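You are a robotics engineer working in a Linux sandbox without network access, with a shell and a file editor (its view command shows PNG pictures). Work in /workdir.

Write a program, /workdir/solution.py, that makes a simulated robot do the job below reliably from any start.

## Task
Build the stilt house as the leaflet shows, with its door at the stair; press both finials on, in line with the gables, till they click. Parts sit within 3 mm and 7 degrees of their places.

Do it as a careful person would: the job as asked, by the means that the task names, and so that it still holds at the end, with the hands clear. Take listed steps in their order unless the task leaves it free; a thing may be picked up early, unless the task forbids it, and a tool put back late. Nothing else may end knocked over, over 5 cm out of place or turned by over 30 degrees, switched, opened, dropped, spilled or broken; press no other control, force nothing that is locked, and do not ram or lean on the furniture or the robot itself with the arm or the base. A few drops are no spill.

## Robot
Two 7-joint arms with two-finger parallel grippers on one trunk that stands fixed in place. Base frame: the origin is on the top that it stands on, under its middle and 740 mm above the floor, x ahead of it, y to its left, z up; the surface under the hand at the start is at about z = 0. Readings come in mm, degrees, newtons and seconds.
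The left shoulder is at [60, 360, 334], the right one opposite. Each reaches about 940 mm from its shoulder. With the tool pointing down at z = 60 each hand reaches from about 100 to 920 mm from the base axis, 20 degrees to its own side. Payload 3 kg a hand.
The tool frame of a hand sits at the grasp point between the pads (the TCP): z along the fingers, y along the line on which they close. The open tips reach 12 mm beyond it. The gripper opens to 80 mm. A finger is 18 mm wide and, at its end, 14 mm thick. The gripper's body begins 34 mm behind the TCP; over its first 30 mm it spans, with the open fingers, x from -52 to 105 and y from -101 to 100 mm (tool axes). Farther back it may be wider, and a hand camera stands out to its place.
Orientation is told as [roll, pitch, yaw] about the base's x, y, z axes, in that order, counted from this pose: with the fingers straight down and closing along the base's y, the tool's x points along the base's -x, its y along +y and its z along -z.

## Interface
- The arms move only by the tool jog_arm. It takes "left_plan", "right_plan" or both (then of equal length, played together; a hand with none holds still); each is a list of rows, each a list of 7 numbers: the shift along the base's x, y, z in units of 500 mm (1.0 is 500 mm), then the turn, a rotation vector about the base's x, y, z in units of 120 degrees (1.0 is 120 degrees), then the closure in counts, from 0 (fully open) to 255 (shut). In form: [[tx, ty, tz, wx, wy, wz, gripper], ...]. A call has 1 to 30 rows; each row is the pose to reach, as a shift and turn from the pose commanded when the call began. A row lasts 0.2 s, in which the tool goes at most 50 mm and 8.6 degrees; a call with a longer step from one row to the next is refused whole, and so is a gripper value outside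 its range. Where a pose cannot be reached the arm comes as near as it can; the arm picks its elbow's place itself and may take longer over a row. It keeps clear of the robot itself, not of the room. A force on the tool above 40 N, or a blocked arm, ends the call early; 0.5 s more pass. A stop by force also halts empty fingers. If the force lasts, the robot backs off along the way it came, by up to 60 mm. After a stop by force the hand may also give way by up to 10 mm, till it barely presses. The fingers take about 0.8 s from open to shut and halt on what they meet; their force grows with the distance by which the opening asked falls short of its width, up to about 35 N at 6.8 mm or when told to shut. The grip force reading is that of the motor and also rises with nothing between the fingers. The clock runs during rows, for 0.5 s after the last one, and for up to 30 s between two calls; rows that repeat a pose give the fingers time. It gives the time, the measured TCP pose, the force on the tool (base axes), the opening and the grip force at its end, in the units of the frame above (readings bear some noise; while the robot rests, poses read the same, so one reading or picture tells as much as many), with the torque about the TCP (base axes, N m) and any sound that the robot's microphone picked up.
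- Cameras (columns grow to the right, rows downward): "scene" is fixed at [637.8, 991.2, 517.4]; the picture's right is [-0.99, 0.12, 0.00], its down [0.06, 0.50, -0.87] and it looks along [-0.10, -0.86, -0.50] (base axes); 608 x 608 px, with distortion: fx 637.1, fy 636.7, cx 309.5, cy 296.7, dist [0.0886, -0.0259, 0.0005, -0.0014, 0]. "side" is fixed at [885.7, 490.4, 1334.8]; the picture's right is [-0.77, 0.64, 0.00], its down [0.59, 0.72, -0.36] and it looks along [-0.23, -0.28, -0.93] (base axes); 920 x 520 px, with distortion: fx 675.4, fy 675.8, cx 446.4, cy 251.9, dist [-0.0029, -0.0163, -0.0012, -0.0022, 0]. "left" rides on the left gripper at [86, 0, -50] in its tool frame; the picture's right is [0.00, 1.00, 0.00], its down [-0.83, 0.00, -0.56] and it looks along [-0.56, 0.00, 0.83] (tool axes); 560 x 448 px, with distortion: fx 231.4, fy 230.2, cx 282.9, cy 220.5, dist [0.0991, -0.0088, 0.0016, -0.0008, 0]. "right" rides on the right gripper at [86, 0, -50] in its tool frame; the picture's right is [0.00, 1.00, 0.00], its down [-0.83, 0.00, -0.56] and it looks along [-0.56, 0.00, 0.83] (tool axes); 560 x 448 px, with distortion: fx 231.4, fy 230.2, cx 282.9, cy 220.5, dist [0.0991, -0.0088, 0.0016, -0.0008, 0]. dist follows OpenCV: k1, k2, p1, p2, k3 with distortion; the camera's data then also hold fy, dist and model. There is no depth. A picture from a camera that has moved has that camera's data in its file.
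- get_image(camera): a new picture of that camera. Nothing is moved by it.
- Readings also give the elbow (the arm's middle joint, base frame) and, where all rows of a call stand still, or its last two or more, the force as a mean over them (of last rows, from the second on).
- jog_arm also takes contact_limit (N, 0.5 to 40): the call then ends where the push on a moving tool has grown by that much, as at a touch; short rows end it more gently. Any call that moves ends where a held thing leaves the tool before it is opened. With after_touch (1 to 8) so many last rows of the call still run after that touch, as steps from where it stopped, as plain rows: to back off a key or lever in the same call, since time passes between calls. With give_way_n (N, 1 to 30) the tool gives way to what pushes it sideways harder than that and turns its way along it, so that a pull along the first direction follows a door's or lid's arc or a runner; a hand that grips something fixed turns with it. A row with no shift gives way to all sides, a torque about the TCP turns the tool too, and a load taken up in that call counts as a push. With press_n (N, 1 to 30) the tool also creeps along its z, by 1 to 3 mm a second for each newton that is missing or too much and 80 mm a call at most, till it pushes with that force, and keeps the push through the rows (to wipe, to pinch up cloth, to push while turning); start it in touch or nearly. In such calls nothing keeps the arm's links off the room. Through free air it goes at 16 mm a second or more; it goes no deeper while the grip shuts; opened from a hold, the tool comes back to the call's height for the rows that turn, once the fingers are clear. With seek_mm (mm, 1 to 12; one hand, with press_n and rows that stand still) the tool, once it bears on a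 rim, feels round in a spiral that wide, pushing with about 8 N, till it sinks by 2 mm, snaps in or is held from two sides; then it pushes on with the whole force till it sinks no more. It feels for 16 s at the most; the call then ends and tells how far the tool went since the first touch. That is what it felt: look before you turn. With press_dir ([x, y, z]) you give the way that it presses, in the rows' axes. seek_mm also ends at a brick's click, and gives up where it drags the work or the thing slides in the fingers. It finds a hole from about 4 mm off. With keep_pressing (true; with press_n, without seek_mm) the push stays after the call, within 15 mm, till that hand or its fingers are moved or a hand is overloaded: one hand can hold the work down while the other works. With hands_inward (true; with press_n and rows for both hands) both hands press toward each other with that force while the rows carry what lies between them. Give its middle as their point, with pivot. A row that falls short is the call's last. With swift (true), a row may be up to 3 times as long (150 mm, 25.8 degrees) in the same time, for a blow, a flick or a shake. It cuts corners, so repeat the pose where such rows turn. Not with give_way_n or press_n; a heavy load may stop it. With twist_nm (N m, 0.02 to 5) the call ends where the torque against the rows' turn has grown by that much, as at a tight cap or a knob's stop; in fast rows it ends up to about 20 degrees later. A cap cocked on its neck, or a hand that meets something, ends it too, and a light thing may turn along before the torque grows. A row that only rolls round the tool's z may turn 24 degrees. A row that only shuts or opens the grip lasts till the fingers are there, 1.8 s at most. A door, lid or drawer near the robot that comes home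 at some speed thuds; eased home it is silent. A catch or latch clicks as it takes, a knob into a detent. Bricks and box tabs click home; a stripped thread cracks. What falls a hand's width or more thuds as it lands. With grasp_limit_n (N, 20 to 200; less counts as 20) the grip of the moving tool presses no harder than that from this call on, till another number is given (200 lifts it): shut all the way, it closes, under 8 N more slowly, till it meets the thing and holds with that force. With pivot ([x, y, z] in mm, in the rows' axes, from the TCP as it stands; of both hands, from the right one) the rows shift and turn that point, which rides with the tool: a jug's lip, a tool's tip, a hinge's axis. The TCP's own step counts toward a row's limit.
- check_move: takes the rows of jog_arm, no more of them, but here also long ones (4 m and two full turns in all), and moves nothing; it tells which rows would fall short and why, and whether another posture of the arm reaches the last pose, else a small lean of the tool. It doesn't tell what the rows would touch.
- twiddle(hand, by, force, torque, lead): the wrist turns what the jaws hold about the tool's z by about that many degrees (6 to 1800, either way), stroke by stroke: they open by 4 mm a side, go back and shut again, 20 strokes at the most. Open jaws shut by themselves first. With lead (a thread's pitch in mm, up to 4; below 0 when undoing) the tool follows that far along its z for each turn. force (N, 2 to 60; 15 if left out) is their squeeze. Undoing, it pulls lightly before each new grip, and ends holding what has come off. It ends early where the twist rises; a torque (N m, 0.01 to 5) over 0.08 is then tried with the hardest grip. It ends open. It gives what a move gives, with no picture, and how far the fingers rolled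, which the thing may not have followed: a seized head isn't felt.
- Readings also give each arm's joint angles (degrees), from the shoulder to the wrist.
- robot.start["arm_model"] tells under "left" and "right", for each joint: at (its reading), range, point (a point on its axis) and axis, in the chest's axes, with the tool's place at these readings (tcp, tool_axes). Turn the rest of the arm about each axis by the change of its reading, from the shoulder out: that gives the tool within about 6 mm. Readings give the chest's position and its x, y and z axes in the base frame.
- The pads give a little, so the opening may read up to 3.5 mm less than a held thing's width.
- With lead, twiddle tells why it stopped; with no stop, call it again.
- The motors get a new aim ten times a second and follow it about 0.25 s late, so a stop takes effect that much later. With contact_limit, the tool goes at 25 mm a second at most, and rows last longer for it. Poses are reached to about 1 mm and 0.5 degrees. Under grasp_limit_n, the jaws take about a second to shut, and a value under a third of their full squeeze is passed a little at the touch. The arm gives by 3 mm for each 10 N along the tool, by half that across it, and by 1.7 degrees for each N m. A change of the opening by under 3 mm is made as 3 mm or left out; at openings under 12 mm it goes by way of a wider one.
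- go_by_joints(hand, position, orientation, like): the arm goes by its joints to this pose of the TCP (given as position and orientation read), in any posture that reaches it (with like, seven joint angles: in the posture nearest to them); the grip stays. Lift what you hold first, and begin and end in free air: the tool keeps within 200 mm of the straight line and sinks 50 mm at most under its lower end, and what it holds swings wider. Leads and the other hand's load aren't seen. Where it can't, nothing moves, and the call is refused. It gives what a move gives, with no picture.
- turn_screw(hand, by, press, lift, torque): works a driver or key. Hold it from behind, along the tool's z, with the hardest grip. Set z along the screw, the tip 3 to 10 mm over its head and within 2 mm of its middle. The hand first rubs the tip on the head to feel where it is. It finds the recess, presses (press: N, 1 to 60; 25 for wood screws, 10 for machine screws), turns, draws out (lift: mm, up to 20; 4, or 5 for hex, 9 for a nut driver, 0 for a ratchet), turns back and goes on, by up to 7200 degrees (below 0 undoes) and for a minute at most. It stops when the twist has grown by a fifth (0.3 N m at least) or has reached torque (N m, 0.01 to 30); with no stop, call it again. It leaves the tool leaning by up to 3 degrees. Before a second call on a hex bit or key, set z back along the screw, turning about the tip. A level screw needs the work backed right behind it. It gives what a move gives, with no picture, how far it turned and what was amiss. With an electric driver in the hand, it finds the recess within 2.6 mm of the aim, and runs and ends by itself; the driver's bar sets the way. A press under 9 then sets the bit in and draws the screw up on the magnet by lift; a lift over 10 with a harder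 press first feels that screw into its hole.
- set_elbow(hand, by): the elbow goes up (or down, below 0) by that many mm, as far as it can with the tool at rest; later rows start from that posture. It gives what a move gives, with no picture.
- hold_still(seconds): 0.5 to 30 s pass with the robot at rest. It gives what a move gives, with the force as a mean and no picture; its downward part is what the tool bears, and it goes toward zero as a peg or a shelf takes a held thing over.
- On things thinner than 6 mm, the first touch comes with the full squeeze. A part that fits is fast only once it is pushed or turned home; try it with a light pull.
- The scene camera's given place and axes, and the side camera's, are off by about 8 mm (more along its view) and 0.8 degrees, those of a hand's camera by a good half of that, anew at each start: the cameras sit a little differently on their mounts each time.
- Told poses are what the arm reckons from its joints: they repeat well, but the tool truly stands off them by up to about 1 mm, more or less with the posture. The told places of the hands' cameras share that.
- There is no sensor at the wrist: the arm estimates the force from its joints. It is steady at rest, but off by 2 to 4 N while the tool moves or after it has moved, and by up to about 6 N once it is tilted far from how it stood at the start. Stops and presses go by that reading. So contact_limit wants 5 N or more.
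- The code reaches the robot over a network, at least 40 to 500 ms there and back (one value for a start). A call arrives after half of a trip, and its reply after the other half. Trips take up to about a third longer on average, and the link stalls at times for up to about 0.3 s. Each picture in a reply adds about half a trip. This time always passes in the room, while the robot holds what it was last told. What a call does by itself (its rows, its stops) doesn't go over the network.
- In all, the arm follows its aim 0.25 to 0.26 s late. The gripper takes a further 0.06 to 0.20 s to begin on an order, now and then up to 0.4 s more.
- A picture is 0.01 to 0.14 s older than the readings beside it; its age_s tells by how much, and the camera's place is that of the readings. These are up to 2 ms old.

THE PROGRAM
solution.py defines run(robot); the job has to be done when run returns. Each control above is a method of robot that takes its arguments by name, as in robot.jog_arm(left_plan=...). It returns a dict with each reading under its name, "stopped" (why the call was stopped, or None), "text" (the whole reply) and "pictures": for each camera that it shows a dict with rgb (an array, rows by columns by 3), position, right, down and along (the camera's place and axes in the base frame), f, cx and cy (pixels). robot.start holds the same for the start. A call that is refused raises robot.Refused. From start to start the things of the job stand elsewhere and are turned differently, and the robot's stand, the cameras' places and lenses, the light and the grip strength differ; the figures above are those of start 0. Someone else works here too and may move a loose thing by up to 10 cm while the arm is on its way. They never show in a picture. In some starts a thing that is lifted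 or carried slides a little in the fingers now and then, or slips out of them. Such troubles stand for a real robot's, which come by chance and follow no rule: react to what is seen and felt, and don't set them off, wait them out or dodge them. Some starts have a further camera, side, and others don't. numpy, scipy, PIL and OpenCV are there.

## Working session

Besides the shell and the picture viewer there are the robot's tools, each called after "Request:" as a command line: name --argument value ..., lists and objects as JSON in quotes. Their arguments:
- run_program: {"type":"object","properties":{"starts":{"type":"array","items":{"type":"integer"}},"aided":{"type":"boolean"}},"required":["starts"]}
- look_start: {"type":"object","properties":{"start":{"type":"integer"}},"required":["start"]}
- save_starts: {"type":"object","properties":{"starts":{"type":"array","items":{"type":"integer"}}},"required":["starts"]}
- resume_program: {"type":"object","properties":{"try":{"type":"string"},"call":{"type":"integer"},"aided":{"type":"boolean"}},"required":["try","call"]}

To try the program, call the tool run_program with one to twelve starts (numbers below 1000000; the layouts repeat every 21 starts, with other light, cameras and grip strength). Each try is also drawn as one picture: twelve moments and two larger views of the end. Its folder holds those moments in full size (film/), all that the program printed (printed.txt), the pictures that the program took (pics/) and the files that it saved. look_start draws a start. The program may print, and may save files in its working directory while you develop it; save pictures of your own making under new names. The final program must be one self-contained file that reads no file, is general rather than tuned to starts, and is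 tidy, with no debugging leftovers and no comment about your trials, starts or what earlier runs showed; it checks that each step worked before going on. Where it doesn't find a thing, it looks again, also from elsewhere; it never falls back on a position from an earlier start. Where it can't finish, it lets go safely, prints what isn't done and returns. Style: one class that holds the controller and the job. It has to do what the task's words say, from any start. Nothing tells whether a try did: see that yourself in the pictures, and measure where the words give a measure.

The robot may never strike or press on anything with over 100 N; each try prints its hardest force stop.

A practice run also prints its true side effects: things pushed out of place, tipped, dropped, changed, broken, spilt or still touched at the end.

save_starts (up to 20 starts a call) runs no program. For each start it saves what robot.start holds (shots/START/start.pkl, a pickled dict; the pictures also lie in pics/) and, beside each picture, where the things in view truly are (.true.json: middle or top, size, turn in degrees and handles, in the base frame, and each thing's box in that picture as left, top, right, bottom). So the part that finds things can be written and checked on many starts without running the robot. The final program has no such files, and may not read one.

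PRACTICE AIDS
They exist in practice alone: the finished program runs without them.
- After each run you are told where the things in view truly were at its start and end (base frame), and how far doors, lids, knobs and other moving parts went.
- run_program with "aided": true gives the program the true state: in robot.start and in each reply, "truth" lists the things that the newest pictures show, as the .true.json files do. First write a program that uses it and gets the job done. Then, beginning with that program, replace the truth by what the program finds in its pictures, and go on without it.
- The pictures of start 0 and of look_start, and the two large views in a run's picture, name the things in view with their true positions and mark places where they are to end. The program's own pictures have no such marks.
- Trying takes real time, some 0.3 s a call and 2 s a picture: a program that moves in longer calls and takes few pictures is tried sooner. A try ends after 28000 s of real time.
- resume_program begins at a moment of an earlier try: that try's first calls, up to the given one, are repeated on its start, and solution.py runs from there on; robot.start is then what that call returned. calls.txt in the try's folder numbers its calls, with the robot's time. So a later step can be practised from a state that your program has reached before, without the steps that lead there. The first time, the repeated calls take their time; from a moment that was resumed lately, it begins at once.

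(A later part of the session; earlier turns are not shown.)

Request:
run_program --starts '[126,127,128,129,130,131,132,133,134,135,136,137]'

```text
start 126: the program ran to its end; ended at 696 s after 344 calls; force stops 0; side effects: none; picture: runs/032_start126/film.png
truly, at the start (base frame, mm): garden board middle [556.0, 97.0, 9.0], turned -162.0 degrees; stilt middle [592.0, -245.0, 42.0], turned 90.0 degrees; stilt middle [544.0, -245.0, 42.0], turned 90.0 degrees; stilt middle [496.0, -245.0, 42.0], turned 90.0 degrees; stilt middle [448.0, -245.0, 42.0], turned 90.0 degrees; house floor middle [618.0, 347.0, 18.0], turned 59.0 degrees; window wall middle [558.0, -110.0, 37.0], turned 90.0 degrees; door wall middle [613.0, -110.0, 37.0], turned 90.0 degrees; gable middle [503.0, -110.0, 58.0], turned 90.0 degrees; gable middle [448.0, -110.0, 58.0], turned 90.0 degrees; tiled stair middle [703.0, 481.0, 29.0], turned 53.0 degrees; model jar middle [622.0, 571.0, 17.0], turned -62.0 degrees; house roof middle [447.0, 314.0, 45.0], turned 90.0 degrees; crossed finial middle [425.0, 436.0, 8.0], turned -115.0 degrees; crossed finial middle [316.0, 353.0, 8.0], turned 172.0 degrees
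truly, at the end (base frame, mm): garden board middle [557.0, 97.0, 9.0], turned -161.0 degrees; stilt middle [612.0, 70.0, 42.0], turned 109.0 degrees; stilt middle [529.0, 42.0, 42.0], turned 108.0 degrees; stilt middle [599.0, 110.0, 42.0], turned -161.0 degrees; stilt middle [515.0, 82.0, 42.0], turned 19.0 degrees; house floor middle [564.0, 76.0, 84.0], turned 18.0 degrees; window wall middle [575.0, 42.0, 95.0], turned 18.0 degrees; door wall middle [553.0, 109.0, 95.0], turned 18.0 degrees; gable middle [620.0, 95.0, 116.0], turned 109.0 degrees; gable middle [507.0, 57.0, 116.0], turned 109.0 degrees; tiled stair middle [703.0, 481.0, 29.0], turned 53.0 degrees; model jar middle [538.0, 480.0, 17.0], turned 61.0 degrees; house roof middle [447.0, 314.0, 45.0], turned 90.0 degrees; crossed finial middle [425.0, 436.0, 8.0], turned -115.0 degrees; crossed finial middle [316.0, 353.0, 8.0], turned 172.0 degrees
Trying again: the floor has left the fingers.
Trying again: the jar has left the fingers.
Trying again: the jar cannot be gripped.
Trying again: the jar cannot be gripped.
Not done, since the jar cannot be gripped. Not in place: jar, stair, roof, finial, finial.
END clock 696 cpu 221 real 990 calls 344
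MISHAPS [('floor', 1), ('jar', 13)] OPEN ['jar', 'stair', 'roof', 'finial', 'finial']

start 127: the program ran to its end; ended at 876 s after 447 calls; force stops 0; side effects: none; picture: runs/032_start127/film.png
truly, at the start (base frame, mm): garden board middle [519.0, 75.0, 9.0], turned -91.0 degrees; stilt middle [592.0, -245.0, 42.0], turned 90.0 degrees; stilt middle [544.0, -245.0, 42.0], turned 90.0 degrees; stilt middle [496.0, -245.0, 42.0], turned 90.0 degrees; stilt middle [448.0, -245.0, 42.0], turned 90.0 degrees; house floor middle [644.0, 276.0, 18.0], turned -1.0 degrees; window wall middle [558.0, -110.0, 37.0], turned 90.0 degrees; door wall middle [613.0, -110.0, 37.0], turned 90.0 degrees; gable middle [503.0, -110.0, 58.0], turned 90.0 degrees; gable middle [448.0, -110.0, 58.0], turned 90.0 degrees; tiled stair middle [445.0, 569.0, 29.0], turned 52.0 degrees; model jar middle [323.0, 386.0, 17.0], turned -50.0 degrees; house roof middle [464.0, 355.0, 45.0], turned 79.0 degrees; crossed finial middle [638.0, 508.0, 8.0], turned 103.0 degrees; crossed finial middle [324.0, 461.0, 8.0], turned -37.0 degrees; leaflet middle [236.0, -9.0, 133.0], turned 104.0 degrees
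truly, at the end (base frame, mm): garden board middle [519.0, 76.0, 9.0], turned -91.0 degrees; stilt middle [564.0, 119.0, 41.0], turned 89.0 degrees; stilt middle [563.0, 31.0, 42.0], turned 89.0 degrees; stilt middle [520.0, 32.0, 41.0], turned 89.0 degrees; stilt middle [522.0, 120.0, 42.0], turned 89.0 degrees; house floor middle [542.0, 76.0, 84.0], turned -91.0 degrees; window wall middle [578.0, 75.0, 95.0], turned 89.0 degrees; door wall middle [506.0, 76.0, 95.0], turned 89.0 degrees; gable middle [543.0, 135.0, 116.0], turned 179.0 degrees; gable middle [541.0, 16.0, 116.0], turned -1.0 degrees; tiled stair middle [466.0, 77.0, 42.0], turned -91.0 degrees; model jar middle [457.0, 30.0, 30.0], turned 10.0 degrees; house roof middle [542.0, 76.0, 151.0], turned -91.0 degrees; crossed finial middle [543.0, 133.0, 205.0], turned 90.0 degrees; crossed finial middle [541.0, 19.0, 205.0], turned -91.0 degrees
Trying again: the stilt has left the fingers.
END clock 876 cpu 105 real 1160 calls 447
MISHAPS [('stilt', 1)] OPEN []

start 128: the program ran to its end; ended at 656 s after 394 calls; force stops 0; side effects: none; picture: runs/032_start128/film.png
truly, at the start (base frame, mm): garden board middle [596.0, 83.0, 9.0], turned -177.0 degrees; stilt middle [592.0, -245.0, 42.0], turned 90.0 degrees; stilt middle [544.0, -245.0, 42.0], turned 90.0 degrees; stilt middle [496.0, -245.0, 42.0], turned 90.0 degrees; stilt middle [448.0, -245.0, 42.0], turned 90.0 degrees; house floor middle [454.0, 576.0, 18.0], turned -166.0 degrees; window wall middle [558.0, -110.0, 37.0], turned 90.0 degrees; door wall middle [613.0, -110.0, 37.0], turned 90.0 degrees; gable middle [503.0, -110.0, 58.0], turned 90.0 degrees; gable middle [448.0, -110.0, 58.0],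 turned 90.0 degrees; tiled stair middle [681.0, 505.0, 29.0], turned -171.0 degrees; model jar middle [328.0, 324.0, 17.0], turned -153.0 degrees; house roof middle [488.0, 315.0, 45.0], turned -12.0 degrees; crossed finial middle [683.0, 262.0, 8.0], turned 32.0 degrees; crossed finial middle [659.0, 414.0, 8.0], turned -72.0 degrees; leaflet middle [213.0, 33.0, 133.0], turned 94.0 degrees
truly, at the end (base frame, mm): garden board middle [596.0, 85.0, 9.0], turned -177.0 degrees; stilt middle [643.0, 43.0, 41.0], turned -87.0 degrees; stilt middle [554.0, 38.0, 42.0], turned 93.0 degrees; stilt middle [641.0, 85.0, 42.0], turned -177.0 degrees; stilt middle [553.0, 80.0, 42.0], turned -177.0 degrees; house floor middle [598.0, 61.0, 84.0], turned -178.0 degrees; window wall middle [599.0, 26.0, 95.0], turned 2.0 degrees; door wall middle [596.0, 97.0, 95.0], turned 3.0 degrees; gable middle [657.0, 64.0, 116.0], turned 92.0 degrees; gable middle [538.0, 59.0, 116.0], turned 93.0 degrees; tiled stair middle [594.0, 138.0, 42.0], turned -177.0 degrees; model jar middle [546.0, 144.0, 30.0], turned -141.0 degrees; house roof middle [598.0, 61.0, 151.0], turned 2.0 degrees; crossed finial middle [655.0, 63.0, 205.0], turned 2.0 degrees; crossed finial middle [541.0, 59.0, 205.0], turned -178.0 degrees
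END clock 656 cpu 88 real 959 calls 394
MISHAPS [] OPEN []

start 129: the program ran to its end; ended at 875 s after 462 calls; force stops 0; side effects: none; picture: runs/032_start129/film.png
truly, at the start (base frame, mm): garden board middle [603.0, 128.0, 9.0], turned 84.0 degrees; stilt middle [592.0, -195.0, 42.0], turned 90.0 degrees; stilt middle [544.0, -195.0, 42.0], turned 90.0 degrees; stilt middle [496.0, -195.0, 42.0], turned 90.0 degrees; stilt middle [448.0, -195.0, 42.0], turned 90.0 degrees; house floor middle [551.0, 334.0, 18.0], turned -14.0 degrees; window wall middle [558.0, -60.0, 37.0], turned 90.0 degrees; door wall middle [613.0, -60.0, 37.0], turned 90.0 degrees; gable middle [503.0, -60.0, 58.0], turned 90.0 degrees; gable middle [448.0, -60.0, 58.0], turned 90.0 degrees; tiled stair middle [382.0, 311.0, 29.0], turned 20.0 degrees; model jar middle [481.0, 495.0, 17.0], turned -77.0 degrees; house roof middle [630.0, 564.0, 45.0], turned -63.0 degrees; crossed finial middle [366.0, 497.0, 8.0], turned -11.0 degrees; crossed finial middle [382.0, 195.0, 8.0], turned -4.0 degrees; leaflet middle [220.0, 58.0, 133.0], turned 83.0 degrees
truly, at the end (base frame, mm): garden board middle [604.0, 128.0, 9.0], turned 83.0 degrees; stilt middle [555.0, 89.0, 42.0], turned -97.0 degrees; stilt middle [565.0, 177.0, 41.0], turned -97.0 degrees; stilt middle [597.0, 84.0, 41.0], turned -97.0 degrees; stilt middle [607.0, 172.0, 42.0], turned -97.0 degrees; house floor middle [580.0, 130.0, 84.0], turned -96.0 degrees; window wall middle [545.0, 135.0, 95.0], turned 84.0 degrees; door wall middle [616.0, 126.0, 95.0], turned 84.0 degrees; gable middle [573.0, 71.0, 116.0], turned 173.0 degrees; gable middle [587.0, 190.0, 116.0], turned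 174.0 degrees; tiled stair middle [656.0, 121.0, 42.0], turned 83.0 degrees; model jar middle [671.0, 167.0, 30.0], turned 129.0 degrees; house roof middle [580.0, 131.0, 151.0], turned -97.0 degrees; crossed finial middle [587.0, 187.0, 205.0], turned 84.0 degrees; crossed finial middle [574.0, 74.0, 205.0], turned -96.0 degrees
Trying again: the stair is not where it was.
END clock 875 cpu 100 real 1152 calls 462
MISHAPS [('stair', 1)] OPEN []

start 130: the program ran to its end; ended at 803 s after 433 calls; force stops 0; side effects: none; picture: runs/032_start130/film.png
truly, at the start (base frame, mm): garden board middle [577.0, 110.0, 9.0], turned -11.0 degrees; stilt middle [592.0, -245.0, 42.0], turned 90.0 degrees; stilt middle [544.0, -245.0, 42.0], turned 90.0 degrees; stilt middle [496.0, -245.0, 42.0], turned 90.0 degrees; stilt middle [448.0, -245.0, 42.0], turned 90.0 degrees; house floor middle [611.0, 331.0, 18.0], turned 85.0 degrees; window wall middle [558.0, -110.0, 37.0], turned 90.0 degrees; door wall middle [613.0, -110.0, 37.0], turned 90.0 degrees; gable middle [503.0, -110.0, 58.0], turned 90.0 degrees; gable middle [448.0, -110.0, 58.0], turned 90.0 degrees; tiled stair middle [572.0, 469.0, 29.0], turned -18.0 degrees; model jar middle [709.0, 332.0, 17.0], turned -131.0 degrees; house roof middle [410.0, 343.0, 45.0], turned 175.0 degrees; crossed finial middle [701.0, 388.0, 8.0], turned 153.0 degrees; crossed finial middle [513.0, 588.0, 8.0], turned -95.0 degrees; leaflet middle [216.0, 4.0, 133.0], turned 105.0 degrees
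truly, at the end (base frame, mm): garden board middle [578.0, 111.0, 9.0], turned -11.0 degrees; stilt middle [544.0, 163.0, 42.0], turned 78.0 degrees; stilt middle [630.0, 145.0, 42.0], turned 78.0 degrees; stilt middle [535.0, 121.0, 42.0], turned 169.0 degrees; stilt middle [621.0, 104.0, 42.0], turned 169.0 degrees; house floor middle [582.0, 133.0, 84.0], turned -11.0 degrees; window wall middle [589.0, 168.0, 95.0], turned 169.0 degrees; door wall middle [575.0, 98.0, 95.0], turned 169.0 degrees; gable middle [524.0, 145.0, 116.0], turned -101.0 degrees; gable middle [640.0, 121.0, 116.0], turned -101.0 degrees; tiled stair middle [568.0, 58.0, 42.0], turned -11.0 degrees; model jar middle [612.0, 40.0, 30.0], turned 122.0 degrees; house roof middle [583.0, 133.0, 151.0], turned 169.0 degrees; crossed finial middle [527.0, 144.0, 205.0], turned 169.0 degrees; crossed finial middle [639.0, 122.0, 205.0], turned -11.0 degrees
Trying again: the roof has left the fingers.
END clock 803 cpu 96 real 1101 calls 433
MISHAPS [('roof', 1)] OPEN []

start 131: the program ran to its end; ended at 722 s after 421 calls; force stops 0; side effects: none; picture: runs/032_start131/film.png
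truly, at the start (base frame, mm): garden board middle [531.0, 60.0, 9.0], turned 90.0 degrees; stilt middle [592.0, -245.0, 42.0], turned 90.0 degrees; stilt middle [544.0, -245.0, 42.0], turned 90.0 degrees; stilt middle [496.0, -245.0, 42.0], turned 90.0 degrees; stilt middle [448.0, -245.0, 42.0], turned 90.0 degrees; house floor middle [653.0, 347.0, 18.0], turned 79.0 degrees; window wall middle [558.0, -110.0, 37.0], turned 90.0 degrees; door wall middle [613.0, -110.0, 37.0], turned 90.0 degrees; gable middle [503.0, -110.0, 58.0], turned 90.0 degrees; gable middle [448.0, -110.0, 58.0], turned 90.0 degrees; tiled stair middle [499.0, 511.0, 29.0], turned -151.0 degrees; model jar middle [711.0, 219.0, 17.0], turned -113.0 degrees; house roof middle [454.0, 342.0, 45.0], turned -44.0 degrees; crossed finial middle [325.0, 384.0, 8.0], turned 99.0 degrees; crossed finial middle [630.0, 494.0, 8.0], turned -87.0 degrees
truly, at the end (base frame, mm): garden board middle [532.0, 61.0, 9.0], turned 90.0 degrees; stilt middle [488.0, 17.0, 42.0], turned 90.0 degrees; stilt middle [488.0, 105.0, 41.0], turned 90.0 degrees; stilt middle [530.0, 17.0, 42.0], turned 90.0 degrees; stilt middle [530.0, 105.0, 42.0], turned -90.0 degrees; house floor middle [509.0, 61.0, 84.0], turned -90.0 degrees; window wall middle [473.0, 60.0, 95.0], turned 90.0 degrees; door wall middle [544.0, 61.0, 95.0], turned 90.0 degrees; gable middle [509.0, 1.0, 116.0], turned 0.0 degrees; gable middle [509.0, 121.0, 116.0], turned -180.0 degrees; tiled stair middle [585.0, 61.0, 42.0], turned 90.0 degrees; model jar middle [594.0, 108.0, 30.0], turned 111.0 degrees; house roof middle [509.0, 61.0, 151.0], turned -90.0 degrees; crossed finial middle [509.0, 118.0, 205.0], turned 90.0 degrees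; crossed finial middle [509.0, 4.0, 205.0], turned -90.0 degrees
Trying again: the stair is not where it was.
END clock 722 cpu 108 real 1060 calls 421
MISHAPS [('stair', 1)] OPEN []

start 132: the program ran to its end; ended at 784 s after 436 calls; force stops 0; side effects: none; picture: runs/032_start132/film.png
truly, at the start (base frame, mm): garden board middle [585.0, 80.0, 9.0], turned -169.0 degrees; stilt middle [592.0, -245.0, 42.0], turned 90.0 degrees; stilt middle [544.0, -245.0, 42.0], turned 90.0 degrees; stilt middle [496.0, -245.0, 42.0], turned 90.0 degrees; stilt middle [448.0, -245.0, 42.0], turned 90.0 degrees; house floor middle [684.0, 516.0, 18.0], turned -82.0 degrees; window wall middle [558.0, -110.0, 37.0], turned 90.0 degrees; door wall middle [613.0, -110.0, 37.0], turned 90.0 degrees; gable middle [503.0, -110.0, 58.0], turned 90.0 degrees; gable middle [448.0, -110.0, 58.0], turned 90.0 degrees; tiled stair middle [527.0, 481.0, 29.0], turned -158.0 degrees; model jar middle [514.0, 418.0, 17.0], turned 89.0 degrees; house roof middle [464.0, 290.0, 45.0], turned -177.0 degrees; crossed finial middle [422.0, 17.0, 8.0], turned -169.0 degrees; crossed finial middle [611.0, 390.0, 8.0], turned -107.0 degrees; leaflet middle [215.0, 10.0, 133.0], turned 86.0 degrees
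truly, at the end (base frame, mm): garden board middle [586.0, 80.0, 9.0], turned -169.0 degrees; stilt middle [638.0, 45.0, 41.0], turned -79.0 degrees; stilt middle [551.0, 28.0, 42.0], turned 101.0 degrees; stilt middle [630.0, 86.0, 42.0], turned -170.0 degrees; stilt middle [543.0, 70.0, 41.0], turned -169.0 degrees; house floor middle [590.0, 58.0, 84.0], turned 11.0 degrees; window wall middle [597.0, 23.0, 95.0], turned 11.0 degrees; door wall middle [584.0, 92.0, 95.0], turned 11.0 degrees; gable middle [649.0, 69.0, 116.0], turned 101.0 degrees; gable middle [532.0, 47.0, 116.0], turned 101.0 degrees; tiled stair middle [576.0, 132.0, 42.0], turned -170.0 degrees; model jar middle [529.0, 132.0, 30.0], turned 117.0 degrees; house roof middle [591.0, 58.0, 151.0], turned -169.0 degrees; crossed finial middle [535.0, 47.0, 205.0], turned -169.0 degrees; crossed finial middle [647.0, 68.0, 205.0], turned -170.0 degrees
Trying again: the floor is not where it was.
END clock 784 cpu 105 real 1112 calls 436
MISHAPS [('floor', 1)] OPEN []

start 133: the program ran to its end; ended at 1007 s after 553 calls; force stops 0; side effects: none; picture: runs/032_start133/film.png
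truly, at the start (base frame, mm): garden board middle [494.0, 94.0, 9.0], turned 63.0 degrees; stilt middle [592.0, -245.0, 42.0], turned 90.0 degrees; stilt middle [544.0, -245.0, 42.0], turned 90.0 degrees; stilt middle [496.0, -245.0, 42.0], turned 90.0 degrees; stilt middle [448.0, -245.0, 42.0], turned 90.0 degrees; house floor middle [645.0, 379.0, 18.0], turned -86.0 degrees; window wall middle [558.0, -110.0, 37.0], turned 90.0 degrees; door wall middle [613.0, -110.0, 37.0], turned 90.0 degrees; gable middle [503.0, -110.0, 58.0], turned 90.0 degrees; gable middle [448.0, -110.0, 58.0], turned 90.0 degrees; tiled stair middle [635.0, 511.0, 29.0], turned -115.0 degrees; model jar middle [667.0, 185.0, 17.0], turned -29.0 degrees; house roof middle [489.0, 322.0, 45.0], turned 92.0 degrees; crossed finial middle [511.0, 567.0, 8.0], turned -172.0 degrees; crossed finial middle [526.0, 475.0, 8.0], turned -149.0 degrees; leaflet middle [205.0, 83.0, 133.0], turned 91.0 degrees
truly, at the end (base frame, mm): garden board middle [497.0, 96.0, 9.0], turned 63.0 degrees; stilt middle [437.0, 77.0, 42.0], turned 63.0 degrees; stilt middle [478.0, 155.0, 42.0], turned 63.0 degrees; stilt middle [475.0, 58.0, 42.0], turned 63.0 degrees; stilt middle [515.0, 136.0, 42.0], turned 153.0 degrees; house floor middle [477.0, 107.0, 84.0], turned 63.0 degrees; window wall middle [445.0, 123.0, 95.0], turned 63.0 degrees; door wall middle [508.0, 91.0, 95.0], turned 63.0 degrees; gable middle [505.0, 160.0, 116.0], turned -27.0 degrees; gable middle [449.0, 54.0, 116.0], turned -28.0 degrees; tiled stair middle [544.0, 71.0, 42.0], turned 63.0 degrees; model jar middle [573.0, 110.0, 30.0], turned -173.0 degrees; house roof middle [477.0, 107.0, 151.0], turned -117.0 degrees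; crossed finial middle [503.0, 158.0, 205.0], turned 63.0 degrees; crossed finial middle [451.0, 57.0, 205.0], turned -118.0 degrees
Trying again: the stilt has left the fingers.
Trying again: the gable is not where it was.
END clock 1007 cpu 117 real 1281 calls 553
MISHAPS [('stilt', 1), ('gable', 1)] OPEN []

start 134: the program ran to its end; ended at 710 s after 421 calls; force stops 0; side effects: none; picture: runs/032_start134/film.png
truly, at the start (base frame, mm): garden board middle [581.0, 100.0, 9.0], turned -127.0 degrees; stilt middle [592.0, -245.0, 42.0], turned 90.0 degrees; stilt middle [544.0, -245.0, 42.0], turned 90.0 degrees; stilt middle [496.0, -245.0, 42.0], turned 90.0 degrees; stilt middle [448.0, -245.0, 42.0], turned 90.0 degrees; house floor middle [317.0, 461.0, 18.0], turned 9.0 degrees; window wall middle [558.0, -110.0, 37.0], turned 90.0 degrees; door wall middle [613.0, -110.0, 37.0], turned 90.0 degrees; gable middle [503.0, -110.0, 58.0], turned 90.0 degrees; gable middle [448.0, -110.0, 58.0], turned 90.0 degrees; tiled stair middle [514.0, 536.0, 29.0], turned -136.0 degrees; model jar middle [377.0, 144.0, 17.0], turned -135.0 degrees; house roof middle [445.0, 323.0, 45.0], turned -176.0 degrees; crossed finial middle [657.0, 489.0, 8.0], turned 13.0 degrees; crossed finial middle [279.0, 351.0, 8.0], turned 109.0 degrees; leaflet middle [200.0, 84.0, 133.0], turned 91.0 degrees
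truly, at the end (base frame, mm): garden board middle [582.0, 101.0, 9.0], turned -127.0 degrees; stilt middle [644.0, 109.0, 41.0], turned 53.0 degrees; stilt middle [591.0, 39.0, 42.0], turned 53.0 degrees; stilt middle [610.0, 135.0, 42.0], turned 53.0 degrees; stilt middle [558.0, 64.0, 41.0], turned 53.0 degrees; house floor middle [601.0, 87.0, 84.0], turned 53.0 degrees; window wall middle [630.0, 66.0, 95.0], turned 53.0 degrees; door wall middle [573.0, 108.0, 95.0], turned 54.0 degrees; gable middle [637.0, 135.0, 116.0], turned 143.0 degrees; gable middle [566.0, 39.0, 116.0], turned -37.0 degrees; tiled stair middle [539.0, 133.0, 42.0], turned -127.0 degrees; model jar middle [504.0, 100.0, 30.0], turned -39.0 degrees; house roof middle [601.0, 87.0, 151.0], turned -127.0 degrees; crossed finial middle [635.0, 133.0, 205.0], turned 53.0 degrees; crossed finial middle [567.0, 41.0, 205.0], turned -126.0 degrees
END clock 710 cpu 97 real 1004 calls 421
MISHAPS [] OPEN []

start 135: the program ran to its end; ended at 1222 s after 695 calls; force stops 0; side effects: none; picture: runs/032_start135/film.png
truly, at the start (base frame, mm): garden board middle [598.0, 88.0, 9.0], turned 96.0 degrees; stilt middle [592.0, -245.0, 42.0], turned 90.0 degrees; stilt middle [544.0, -245.0, 42.0], turned 90.0 degrees; stilt middle [496.0, -245.0, 42.0], turned 90.0 degrees; stilt middle [448.0, -245.0, 42.0], turned 90.0 degrees; house floor middle [610.0, 314.0, 18.0], turned 100.0 degrees; window wall middle [558.0, -110.0, 37.0], turned 90.0 degrees; door wall middle [613.0, -110.0, 37.0], turned 90.0 degrees; gable middle [503.0, -110.0, 58.0], turned 90.0 degrees; gable middle [448.0, -110.0, 58.0], turned 90.0 degrees; tiled stair middle [636.0, 434.0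, 29.0], turned -66.0 degrees; model jar middle [432.0, 256.0, 17.0], turned -46.0 degrees; house roof middle [401.0, 414.0, 45.0], turned 176.0 degrees; crossed finial middle [558.0, 496.0, 8.0], turned -91.0 degrees; crossed finial middle [519.0, 399.0, 8.0], turned 92.0 degrees; leaflet middle [220.0, 77.0, 133.0], turned 77.0 degrees
truly, at the end (base frame, mm): garden board middle [599.0, 91.0, 9.0], turned 96.0 degrees; stilt middle [560.0, 42.0, 42.0], turned -83.0 degrees; stilt middle [550.0, 129.0, 42.0], turned 96.0 degrees; stilt middle [602.0, 47.0, 42.0], turned -83.0 degrees; stilt middle [592.0, 134.0, 42.0], turned -83.0 degrees; house floor middle [577.0, 88.0, 84.0], turned 97.0 degrees; window wall middle [542.0, 84.0, 95.0], turned 97.0 degrees; door wall middle [612.0, 92.0, 95.0], turned 96.0 degrees; gable middle [583.0, 29.0, 116.0], turned 6.0 degrees; gable middle [570.0, 147.0, 116.0], turned -174.0 degrees; tiled stair middle [558.0, 500.0, 27.0], turned -107.0 degrees; model jar middle [656.0, 144.0, 30.0], turned -64.0 degrees; house roof middle [331.0, 388.0, 45.0], turned 176.0 degrees; crossed finial middle [326.0, 675.0, 8.0], turned 170.0 degrees; crossed finial middle [510.0, 389.0, 8.0], turned -148.0 degrees
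Trying again: the stair has left the fingers.
Trying again: the stair has left the fingers.
Trying again: the stair cannot be gripped.
Trying again: the stair cannot be gripped.
Not done, since the stair cannot be gripped. Not in place: stair, roof, finial, finial.
END clock 1222 cpu 129 real 1443 calls 695
MISHAPS [('stair', 14)] OPEN ['stair', 'roof', 'finial', 'finial']

start 136: the program ran to its end; ended at 819 s after 464 calls; force stops 0; side effects: none; picture: runs/032_start136/film.png
truly, at the start (base frame, mm): garden board middle [504.0, 81.0, 9.0], turned -6.0 degrees; stilt middle [542.0, -245.0, 42.0], turned 90.0 degrees; stilt middle [494.0, -245.0, 42.0], turned 90.0 degrees; stilt middle [446.0, -245.0, 42.0], turned 90.0 degrees; stilt middle [398.0, -245.0, 42.0], turned 90.0 degrees; house floor middle [618.0, 364.0, 18.0], turned -66.0 degrees; window wall middle [508.0, -110.0, 37.0], turned 90.0 degrees; door wall middle [563.0, -110.0, 37.0], turned 90.0 degrees; gable middle [453.0, -110.0, 58.0], turned 90.0 degrees; gable middle [398.0, -110.0, 58.0], turned 90.0 degrees; tiled stair middle [514.0, 527.0, 29.0], turned -100.0 degrees; model jar middle [303.0, 562.0, 17.0], turned 26.0 degrees; house roof middle [436.0, 314.0, 45.0], turned 90.0 degrees; crossed finial middle [250.0, 318.0, 8.0], turned 12.0 degrees; crossed finial middle [338.0, 406.0, 8.0], turned 176.0 degrees; leaflet middle [230.0, 62.0, 133.0], turned 94.0 degrees
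truly, at the end (base frame, mm): garden board middle [504.0, 81.0, 9.0], turned -6.0 degrees; stilt middle [465.0, 129.0, 42.0], turned 84.0 degrees; stilt middle [552.0, 120.0, 42.0], turned -96.0 degrees; stilt middle [460.0, 87.0, 42.0], turned -6.0 degrees; stilt middle [548.0, 78.0, 42.0], turned 174.0 degrees; house floor middle [506.0, 104.0, 84.0], turned -6.0 degrees; window wall middle [510.0, 139.0, 95.0], turned 174.0 degrees; door wall middle [503.0, 68.0, 95.0], turned -6.0 degrees; gable middle [447.0, 110.0, 116.0], turned 84.0 degrees; gable middle [565.0, 97.0, 116.0], turned 84.0 degrees; tiled stair middle [498.0, 28.0, 42.0], turned -6.0 degrees; model jar middle [544.0, 15.0, 30.0], turned -163.0 degrees; house roof middle [507.0, 103.0, 151.0], turned 174.0 degrees; crossed finial middle [564.0, 97.0, 205.0], turned -6.0 degrees; crossed finial middle [450.0, 109.0, 205.0], turned 174.0 degrees
END clock 819 cpu 113 real 1107 calls 464
MISHAPS [] OPEN []

start 137: the program ran to its end; ended at 1048 s after 507 calls; force stops 0; side effects: none; picture: runs/032_start137/film.png
truly, at the start (base frame, mm): garden board middle [476.0, 79.0, 9.0], turned 4.0 degrees; stilt middle [592.0, -245.0, 42.0], turned 90.0 degrees; stilt middle [544.0, -245.0, 42.0], turned 90.0 degrees; stilt middle [496.0, -245.0, 42.0], turned 90.0 degrees; stilt middle [448.0, -245.0, 42.0], turned 90.0 degrees; house floor middle [665.0, 294.0, 18.0], turned 105.0 degrees; window wall middle [558.0, -110.0, 37.0], turned 90.0 degrees; door wall middle [613.0, -110.0, 37.0], turned 90.0 degrees; gable middle [503.0, -110.0, 58.0], turned 90.0 degrees; gable middle [448.0, -110.0, 58.0], turned 90.0 degrees; tiled stair middle [328.0, 483.0, 29.0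], turned -100.0 degrees; model jar middle [527.0, 483.0, 17.0], turned 164.0 degrees; house roof middle [464.0, 322.0, 45.0], turned 118.0 degrees; crossed finial middle [613.0, 546.0, 8.0], turned 166.0 degrees; crossed finial middle [499.0, 558.0, 8.0], turned 85.0 degrees; leaflet middle [260.0, 173.0, 133.0], turned 91.0 degrees
truly, at the end (base frame, mm): garden board middle [481.0, 81.0, 9.0], turned 5.0 degrees; stilt middle [434.0, 122.0, 42.0], turned -85.0 degrees; stilt middle [522.0, 129.0, 41.0], turned 95.0 degrees; stilt middle [437.0, 80.0, 42.0], turned -175.0 degrees; stilt middle [525.0, 87.0, 42.0], turned -175.0 degrees; house floor middle [480.0, 105.0, 84.0], turned -175.0 degrees; window wall middle [477.0, 140.0, 95.0], turned -175.0 degrees; door wall middle [483.0, 69.0, 95.0], turned 5.0 degrees; gable middle [420.0, 100.0, 116.0], turned 94.0 degrees; gable middle [539.0, 109.0, 116.0], turned 95.0 degrees; tiled stair middle [485.0, 28.0, 42.0], turned 5.0 degrees; model jar middle [533.0, 24.0, 30.0], turned -65.0 degrees; house roof middle [481.0, 105.0, 151.0], turned -175.0 degrees; crossed finial middle [424.0, 100.0, 205.0], turned 4.0 degrees; crossed finial middle [537.0, 109.0, 205.0], turned 5.0 degrees; leaflet middle [260.0, 173.0, 133.0], turned 91.0 degrees
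Trying again: the stair does not go in.
END clock 1048 cpu 116 real 1430 calls 507
MISHAPS [('stair', 1)] OPEN []
```

```bash
cd /workdir; awk '/== jar/{f=1} f' runs/032_start126/log.txt | cut -c1-210 | head -70; echo ------; awk '/== jar/{f=1} f' runs/032_start135/log.txt | cut -c1-190 | head -150
```

```text
== jar 9 @call 252 t=399
 plan left c32 w29 lean 20/20 open 49/45
 [257] confirm m0.62 [ 1.3 -0.1 -0.6] [-0. -0.  0.]
   [264] jog_arm stopped=stopped in row 5 (left hand): the held thing left the tool; the commanded pose is now the measured one heard: thud
 [264] MISS jar by lose m0.62 at [622.8 420.7 162. ] held
Trying again: the jar has left the fingers.
   find level=True 0.34 (array([603., 555.,  16.]), [0.0, -0.0, 1.0])
   find level=False 0.61 (array([603., 555.,  17.]), [-0.02, -0.05, -1.0])
  [271] best place jar m0.61 views 3 [603.1 555.4  16.7] [-0.02, -0.05, -1.0]
   find level=True 0.52 (array([603., 555.,  16.]), [-0.05, -0.0, -1.0])
   find level=False 0.55 (array([603., 555.,  17.]), [-0.03, 0.01, -1.0])
  [277] best place jar m0.55 views 5 [603.  555.3  16.4] [-0.01, -0.01, -1.0]
  check stai 0.64/931
== jar 9 @call 277 t=443
 plan left c0 w29 lean 1/1 open 49/45
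 [280] confirm m0.57 [ 0.8  0.4 -0.5] [ 0.  0. -0.]
 [286] load m0.58/0.51 s2 [ 0.9  1.2 -0.6] [-0.4 -3.5 -0. ] base None vis [161]
   [288] jog_arm stopped=stopped in row 9 (left hand): the force on the tool changed by as much as was asked; the commanded pose now lies on the row's line, as far along as th
 lower 2.3 F [ 1.2 -0.9  0.8] off [0.7 0.7 2.3]
 put down [540.1 480.2  33.1]
 [290] MISS jar by lose m0.51 at [540.  480.   16.6] 
Trying again: the jar cannot be gripped.
   find level=True 0.52 (array([538., 480.,  17.]), [-0.01, 0.01, -1.0])
   find level=False 0.53 (array([538., 480.,  18.]), [0.02, 0.05, -1.0])
  [297] best place jar m0.53 views 3 [538.  479.9  18.2] [0.02, 0.05, -1.0]
   find level=True 0.48 (array([538., 480.,  18.]), [0.01, 0.06, -1.0])
   find level=False 0.53 (array([538., 480.,  17.]), [0.01, 0.0, -1.0])
  [302] best place jar m0.53 views 5 [538.4 479.8  17.1] [0.01, 0.0, -1.0]
  check fini 0.54/566 roof 0.64/1181
== jar 9 @call 302 t=534
 plan left c0 w29 lean 1/1 open 49/45
 [305] confirm m0.56 [ 0.3  0.2 -0.4] [-0. -0.  0.]
 [311] load m0.62/0.52 s1 [ 0.6 -0.3  0.6] [ 0.1 -2.   0. ] base None vis [159]
   [313] jog_arm stopped=stopped in row 9 (left hand): the force on the tool changed by as much as was asked; the commanded pose now lies on the row's line, as far along as th
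 lower 2.3 F [1.4 0.3 1.8] off [0.1 0.1 2.3]
 put down [539.8 480.   33.1]
 [315] MISS jar by lose m0.52 at [540.  480.   16.7] 
Trying again: the jar cannot be gripped.
   find level=True 0.53 (array([539., 480.,  17.]), [0.01, 0.01, -1.0])
   find level=False 0.54 (array([539., 480.,  17.]), [-0.02, -0.02, -1.0])
  [322] best place jar m0.54 views 3 [538.9 479.7  17.4] [-0.02, -0.02, -1.0]
   find level=True 0.51 (array([539., 480.,  17.]), [0.01, 0.02, -1.0])
   find level=False 0.53 (array([539., 480.,  17.]), [-0.01, 0.01, -1.0])
  [328] best place jar m0.53 views 5 [539.  479.9  16.7] [-0.01, 0.0, -1.0]
  check fini 0.54/569 roof 0.63/1188
== jar 9 @call 328 t=624
 plan left c0 w29 lean 1/1 open 49/45
 [331] confirm m0.57 [ 0.5 -0.1 -0.5] [-0. -0. -0.]
 [337] load m0.61/0.55 s2 [ 0.9 -0.2 -0.3] [ 0.4 -3.7  0. ] base None vis [150]
   [339] jog_arm stopped=stopped in row 9 (left hand): the force on the tool changed by as much as was asked; the commanded pose now lies on the row's line, as far along as th
 lower 2.0 F [1.3 1.1 0.8] off [0.2 0.  2. ]
 put down [540.2 479.9  33.1]
 [341] MISS jar by lose m0.55 at [540.  480.   16.6] 
Not done, since the jar cannot be gripped. Not in place: jar, stair, roof, finial, finial.
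END clock 696 cpu 221 real 990 calls 344
MISHAPS [('floor', 1), ('jar', 13)] OPEN ['jar', 'stair', 'roof', 'finial', 'finial']
------
== jar 9 @call 236 t=444
 plan left c36 w29 lean 20/20 open 49/45
 [239] confirm m0.67 [ 0.2 -1.2 -0.2] [0. 0. 0.]
 [246] load m0.57/0.55 s4 [1.2 0.1 3.2] [ 0.3 -0.2  1.6] base [ 0.1 -0.   0.1] [ 0.2  0.1 -0. ] vis [201, 78]
 [249] load m0.52/0.50 s1 [-0.   0.2  0.1] [ 0.   0.1 -0. ] base [-0.1 -0.  -0. ] [0.  0.1 0. ] vis [203, 80]
 lower 0.4 F [-1.  -0.7  2.2] off [-0.   0.3  0.4]
 [255] seat m0.66 [-0.3  0.1  0.2] [-0.4  0.4  0. ]
== stair 10 @call 255 t=482
 plan left c80 w32 lean 30/30 open 52/38
 [261] confirm m0.83 [-0.2 -0.8  0.1] [ 0.  -0.   0.2]
   [268] jog_arm stopped=stopped in row 11 (left hand): the held thing left the tool; the commanded pose is now the measured one heard: thud
 [268] MISS stair by lose m0.83 at [662.2 314.7 167.3] held
Trying again: the stair has left the fingers.
   find level=True 0.27 (array([699., 418.,  29.]), [-0.0, -0.0, 1.0])
   find level=False 0.84 (array([698., 429.,   8.]), [-0.08, 0.69, -0.72])
  [277] best place stair m0.84 views 3 [697.5 429.4   8. ] [-0.08, 0.69, -0.72]
  [283] best place stair m0.84 views 5 [697.5 429.4   8.4] [-0.08, 0.69, -0.72]
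  check
== stair 10 @call 283 t=540
 plan left c11 w32 lean 6/6 open 52/48
 [288] confirm m0.87 [ 0.3  0.3 -0.1] [-0.  -0.   0.3]
   [293] jog_arm stopped=stopped in row 13 (left hand): the held thing left the tool; the commanded pose is now the measured one heard: thud
 [293] MISS stair by lose m0.87 at [656.8 421.9 164.9] held
Trying again: the stair has left the fingers.
   find level=True 0.45 (array([559., 499.,  28.]), [0.0, -0.0, 1.0])
   find level=False 0.45 (array([561., 497.,  30.]), [0.99, -0.1, 0.11])
  [300] best place stair m0.45 views 3 [560.8 497.2  30. ] [0.99, -0.1, 0.11]
   find level=True 0.42 (array([557., 500.,  29.]), [0.0, -0.0, 1.0])
   find level=False 0.75 (array([558., 500.,  26.]), [0.95, -0.3, 0.0])
  [306] best place stair m0.75 views 5 [558.2 499.8  26.4] [0.95, -0.3, 0.0]
  check roof 0.58/839 fini 0.71/487 fini 0.06/36
== stair 10 @call 306 t=585
 plan left c59 w16 lean 30/30 open 30/32
 [311] confirm m0.80 [ 0.4 -0.2  0. ] [-0. -0. -0.]
 [317] load m0.76/0.75 s1 [ 0.3  0.4 -0.5] [ 0.6 -1.4 -0.5] base None vis [198]
 lower 1.7 F [-1.3 -1.4  5. ] off [1.  0.1 1.7]
 put down [677.1 420.7   8. ]
 plan left c14 w16 lean 10/10 open 36/32
 [326] confirm m0.93 [-0.1 -0.1  0.4] [-0.1  0.  -0. ]
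 [332] load m0.92/0.90 s1 [-0.1  0.5 -0.2] [-0.   0.  -0.1] base None vis [365]
   [334] jog_arm stopped=stopped in row 9 (left hand): the force on the tool changed by as much as was asked; the commanded pose now lies on the row's line, as far along as th
 lower 2.5 F [-1.3 -0.2  0.8] off [ 0.2 -0.7  2.5]
 put down [330. 390.   0.]
 plan left c7 w16 lean 0/0 open 36/32
 [339] confirm m0.82 [ 1.1  0.  -0.2] [ 0.   0.  -0.5]
 [345] load m0.64/0.62 s0 [0.3 0.2 0.1] [ 0.1 -0.1 -0. ] base None vis [214]
 lower 1.7 F [0.5 1.5 2.8] off [0.2 0.4 1.7]
 put down [524.5 399.1   8. ]
 plan left c7 w16 lean 0/0 open 36/32
 [352] confirm m0.86 [-0.   0.2  0. ] [ 0.  -0.   0.1]
 [358] load m0.71/0.69 s1 [-0.4  0.4  0. ] [ 0.1 -0.5 -0.3] base None vis [214]
 lower 1.7 F [-0.5  0.   4.4] off [ 0.5 -0.2  1.7]
 put down [677.1 420.7   8. ]
 plan left c7 w16 lean 0/0 open 36/32
 [365] confirm m0.84 [ 0.5 -0.4 -0. ] [ 0.  -0.  -0.4]
 [371] load m0.68/0.68 s0 [-0.4 -0.1  0.4] [-0.1 -0.2 -0.2] base None vis [215]
 lower 1.7 F [-1.8  1.1  3.1] off [0.2 0.1 1.7]
 put down [524.5 399.1   8. ]
 plan left c7 w16 lean 0/0 open 36/32
 [378] confirm m0.85 [-0.2 -0.1 -0.1] [ 0.  -0.  -0.3]
 [384] load m0.74/0.71 s1 [-0.2  0.9  0.1] [ 0.2 -0.2  0.1] base None vis [214]
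 lower 2.0 F [-0.9  2.2  4.5] off [ 1.4 -0.2  2. ]
 put down [677.1 420.7   8. ]
 plan left c7 w16 lean 0/0 open 36/32
 [391] confirm m0.84 [ 1.3 -0.2 -0.2] [ 0.   0.  -0.3]
 [397] load m0.66/0.63 s1 [-0.1 -0.5  0.2] [-0.3  0.  -0.3] base None vis [213]
 lower 1.5 F [-4.3  2.   5.5] off [ 0.7 -0.1  1.5]
 put down [524.5 399.1   8. ]
 plan left c7 w16 lean 0/0 open 36/32
 [404] confirm m0.86 [ 0.2 -0.3 -0. ] [-0.  -0.  -0.2]
 [410] load m0.75/0.74 s1 [-0.4  0.1  0. ] [-0.2 -0.2 -0.1] base None vis [214]
 lower 1.7 F [-2.2  2.2  4.5] off [ 0.6 -0.5  1.7]
 put down [677.1 420.7   8. ]
 plan left c7 w16 lean 0/0 open 36/32
 [417] confirm m0.82 [ 0.1 -0.2 -0.1] [-0.  -0.  -0.2]
 [423] load m0.66/0.61 s1 [ 0.1  0.9 -0.1] [ 0.1 -0.2  0.2] base None vis [216]
 lower 2.0 F [-2.   1.1  5.6] off [ 0.8 -0.2  1.9]
 put down [524.5 399.1   8. ]
 [427] MISS stair by lose m0.61 at [558.2 499.8  27. ] 
Trying again: the stair cannot be gripped.
  [435] best place stair m0.80 views 3 [558.2 499.9  25.9] [0.96, -0.29, 0.0]
  [441] best place stair m0.80 views 5 [558.4 500.   26.3] [0.95, -0.3, 0.0]
  check fini 0.05/33 fini 0.42/488
== stair 10 @call 441 t=811
 plan left c7 w16 lean 0/0 open 36/32
 [444] confirm m0.85 [ 1.1  0.  -0.1] [-0.   0.   0.1]
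 [450] load m0.73/0.71 s0 [-0.3  0.6  0.1] [ 0.1 -0.2 -0.1] base None vis [214]
 lower 1.9 F [-1.6  0.6  0.8] off [ 1.1 -0.1  1.8]
 put down [677.1 420.7   8. ]
 plan left c7 w16 lean 0/0 open 36/32
 [457] confirm m0.83 [ 0.9 -0.2 -0.1] [ 0.  -0.  -0.1]
 [463] load m0.63/0.63 s1 [-0.4  0.1 -0. ] [-0.2 -0.1 -0.1] base None vis [214]
 lower 1.6 F [-3.2  0.5  3.3] off [ 0.1 -0.1  1.6]
 put down [524.5 399.1   8. ]
 plan left c7 w16 lean 0/0 open 36/32
 [470] confirm m0.85 [-0.5 -0.2 -0. ] [ 0.  -0.  -0.1]
 [476] load m0.74/0.72 s0 [-0.1  0.2  0. ] [ 0.2 -0.1  0.2] base None vis [214]
 lower 2.0 F [-1.5  0.7  2.5] off [ 0.8 -0.8  2. ]
 put down [677.1 420.7   8. ]
 plan left c7 w16 lean 0/0 open 36/32
 [483] confirm m0.82 [ 0.7 -0.8  0. ] [ 0.  -0.   0.2]
 [489] load m0.67/0.66 s1 [-0.2 -0.3 -0.2] [-0.3 -0.3 -0.4] base None vis [214]
 lower 1.8 F [-3.   0.7  4.9] off [0.4 0.4 1.8]
 put down [524.5 399.1   8. ]
 plan left c7 w16 lean 0/0 open 36/32
 [496] confirm m0.86 [ 0.3  0.1 -0.1] [-0.  -0.  -0.4]
 [502] load m0.71/0.65 s1 [-0.1  0.2  0. ] [ 0.2 -0.3 -0.1] base None vis [215]
 lower 2.3 F [-2.6  1.2  3.2] off [ 1.1 -0.1  2.2]
 put down [677.1 420.7   8. ]
 plan left c7 w16 lean 0/0 open 36/32
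 [509] confirm m0.81 [ 1.5 -0.1 -0. ] [ 0.  -0.   0.2]
 [515] load m0.65/0.64 s2 [-0.5  1.  -0.2] [ 0.1 -0.2  0. ] base None vis [216]
 lower 1.5 F [-2.   0.7  4.3] off [ 0.3 -0.4  1.6]
 put down [524.5 399.1   8. ]
 plan left c7 w16 lean 0/0 open 36/32
 [522] confirm m0.85 [ 0.3 -0.3  0. ] [ 0.  -0.  -0.2]
 [528] load m0.71/0.69 s0 [-0.2  0.4 -0.3] [ 0.2 -0.2 -0.1] base None vis [214]
 lower 1.9 F [0.3 0.7 3.9] off [ 0.3 -0.3  1.9]
 put down [677.1 420.7   8. ]
 plan left c7 w16 lean 0/0 open 36/32
 [535] confirm m0.81 [ 0.9 -0.2 -0.3] [-0.   0.  -0.2]
 [541] load m0.65/0.62 s1 [-0.1 -0.3  0.4] [-0.1 -0.1 -0.3] base None vis [214]
   [543] jog_arm stopped=stopped in row 9 (left hand): the force on the tool changed by as much as was asked; the commanded pose now lies on the row's line, as far along as th
 lower 2.2 F [ 0.5  0.3 -1.8] off [-0.  -0.6  2.2]
 put down [524.5 399.1   8. ]
 plan left c7 w16 lean 0/0 open 36/32
 [548] confirm m0.84 [-0.2 -0.5 -0.1] [-0.  -0.  -0.7]
 [554] load m0.76/0.73 s1 [-0.1  0.5  0.5] [ 0.1 -0.  -0.2] base None vis [214]
 lower 1.8 F [-0.2  0.1  2.2] off [ 0.6 -0.1  1.7]
 put down [677.1 420.7   8. ]
 [558] MISS stair by lose m0.73 at [558.4 500.   27. ] 
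Trying again: the stair cannot be gripped.
  [566] best place stair m0.73 views 3 [558.3 499.8  26.4] [0.96, -0.3, 0.0]
  [571] best place stair m0.77 views 5 [558.4 500.1  26.3] [0.95, -0.3, 0.0]
  check fini 0.06/33 fini 0.59/406
== stair 10 @call 571 t=1021
 plan left c7 w16 lean 0/0 open 36/32
 [574] confirm m0.81 [ 0.4 -0.3 -0.1] [ 0.  -0.   0.1]
 [582] load m0.65/0.65 s1 [ 0.   0.6 -0.1] [ 0.5 -0.2 -0.3] base None vis [214]
   [584] jog_arm stopped=stopped in row 9 (left hand): the force on the tool changed by as much as was asked; the commanded pose now lies on the row's line, as far along as th
 lower 1.7 F [-2.   1.2  0.8] off [-0.4  0.4  1.8]
 put down [524.5 399.1   8. ]
 plan left c7 w16 lean 0/0 open 36/32
 [589] confirm m0.85 [-0.3  0.3 -0.1] [-0.  -0.  -0.3]
 [595] load m0.72/0.69 s1 [ 0.   0.6 -0.2] [ 0.1  0.  -0.2] base None vis [214]
 lower 1.9 F [0.1 1.5 1.6] off [ 1.1 -0.2  1.9]
 put down [677.1 420.7   8. ]
 plan left c7 w16 lean 0/0 open 36/32
 [602] confirm m0.82 [ 1.  -0.4 -0.1] [ 0.  -0.  -0.1]
 [608] load m0.63/0.61 s0 [0.  0.  0.2] [ 0.   0.1 -0.2] base None vis [214]
```

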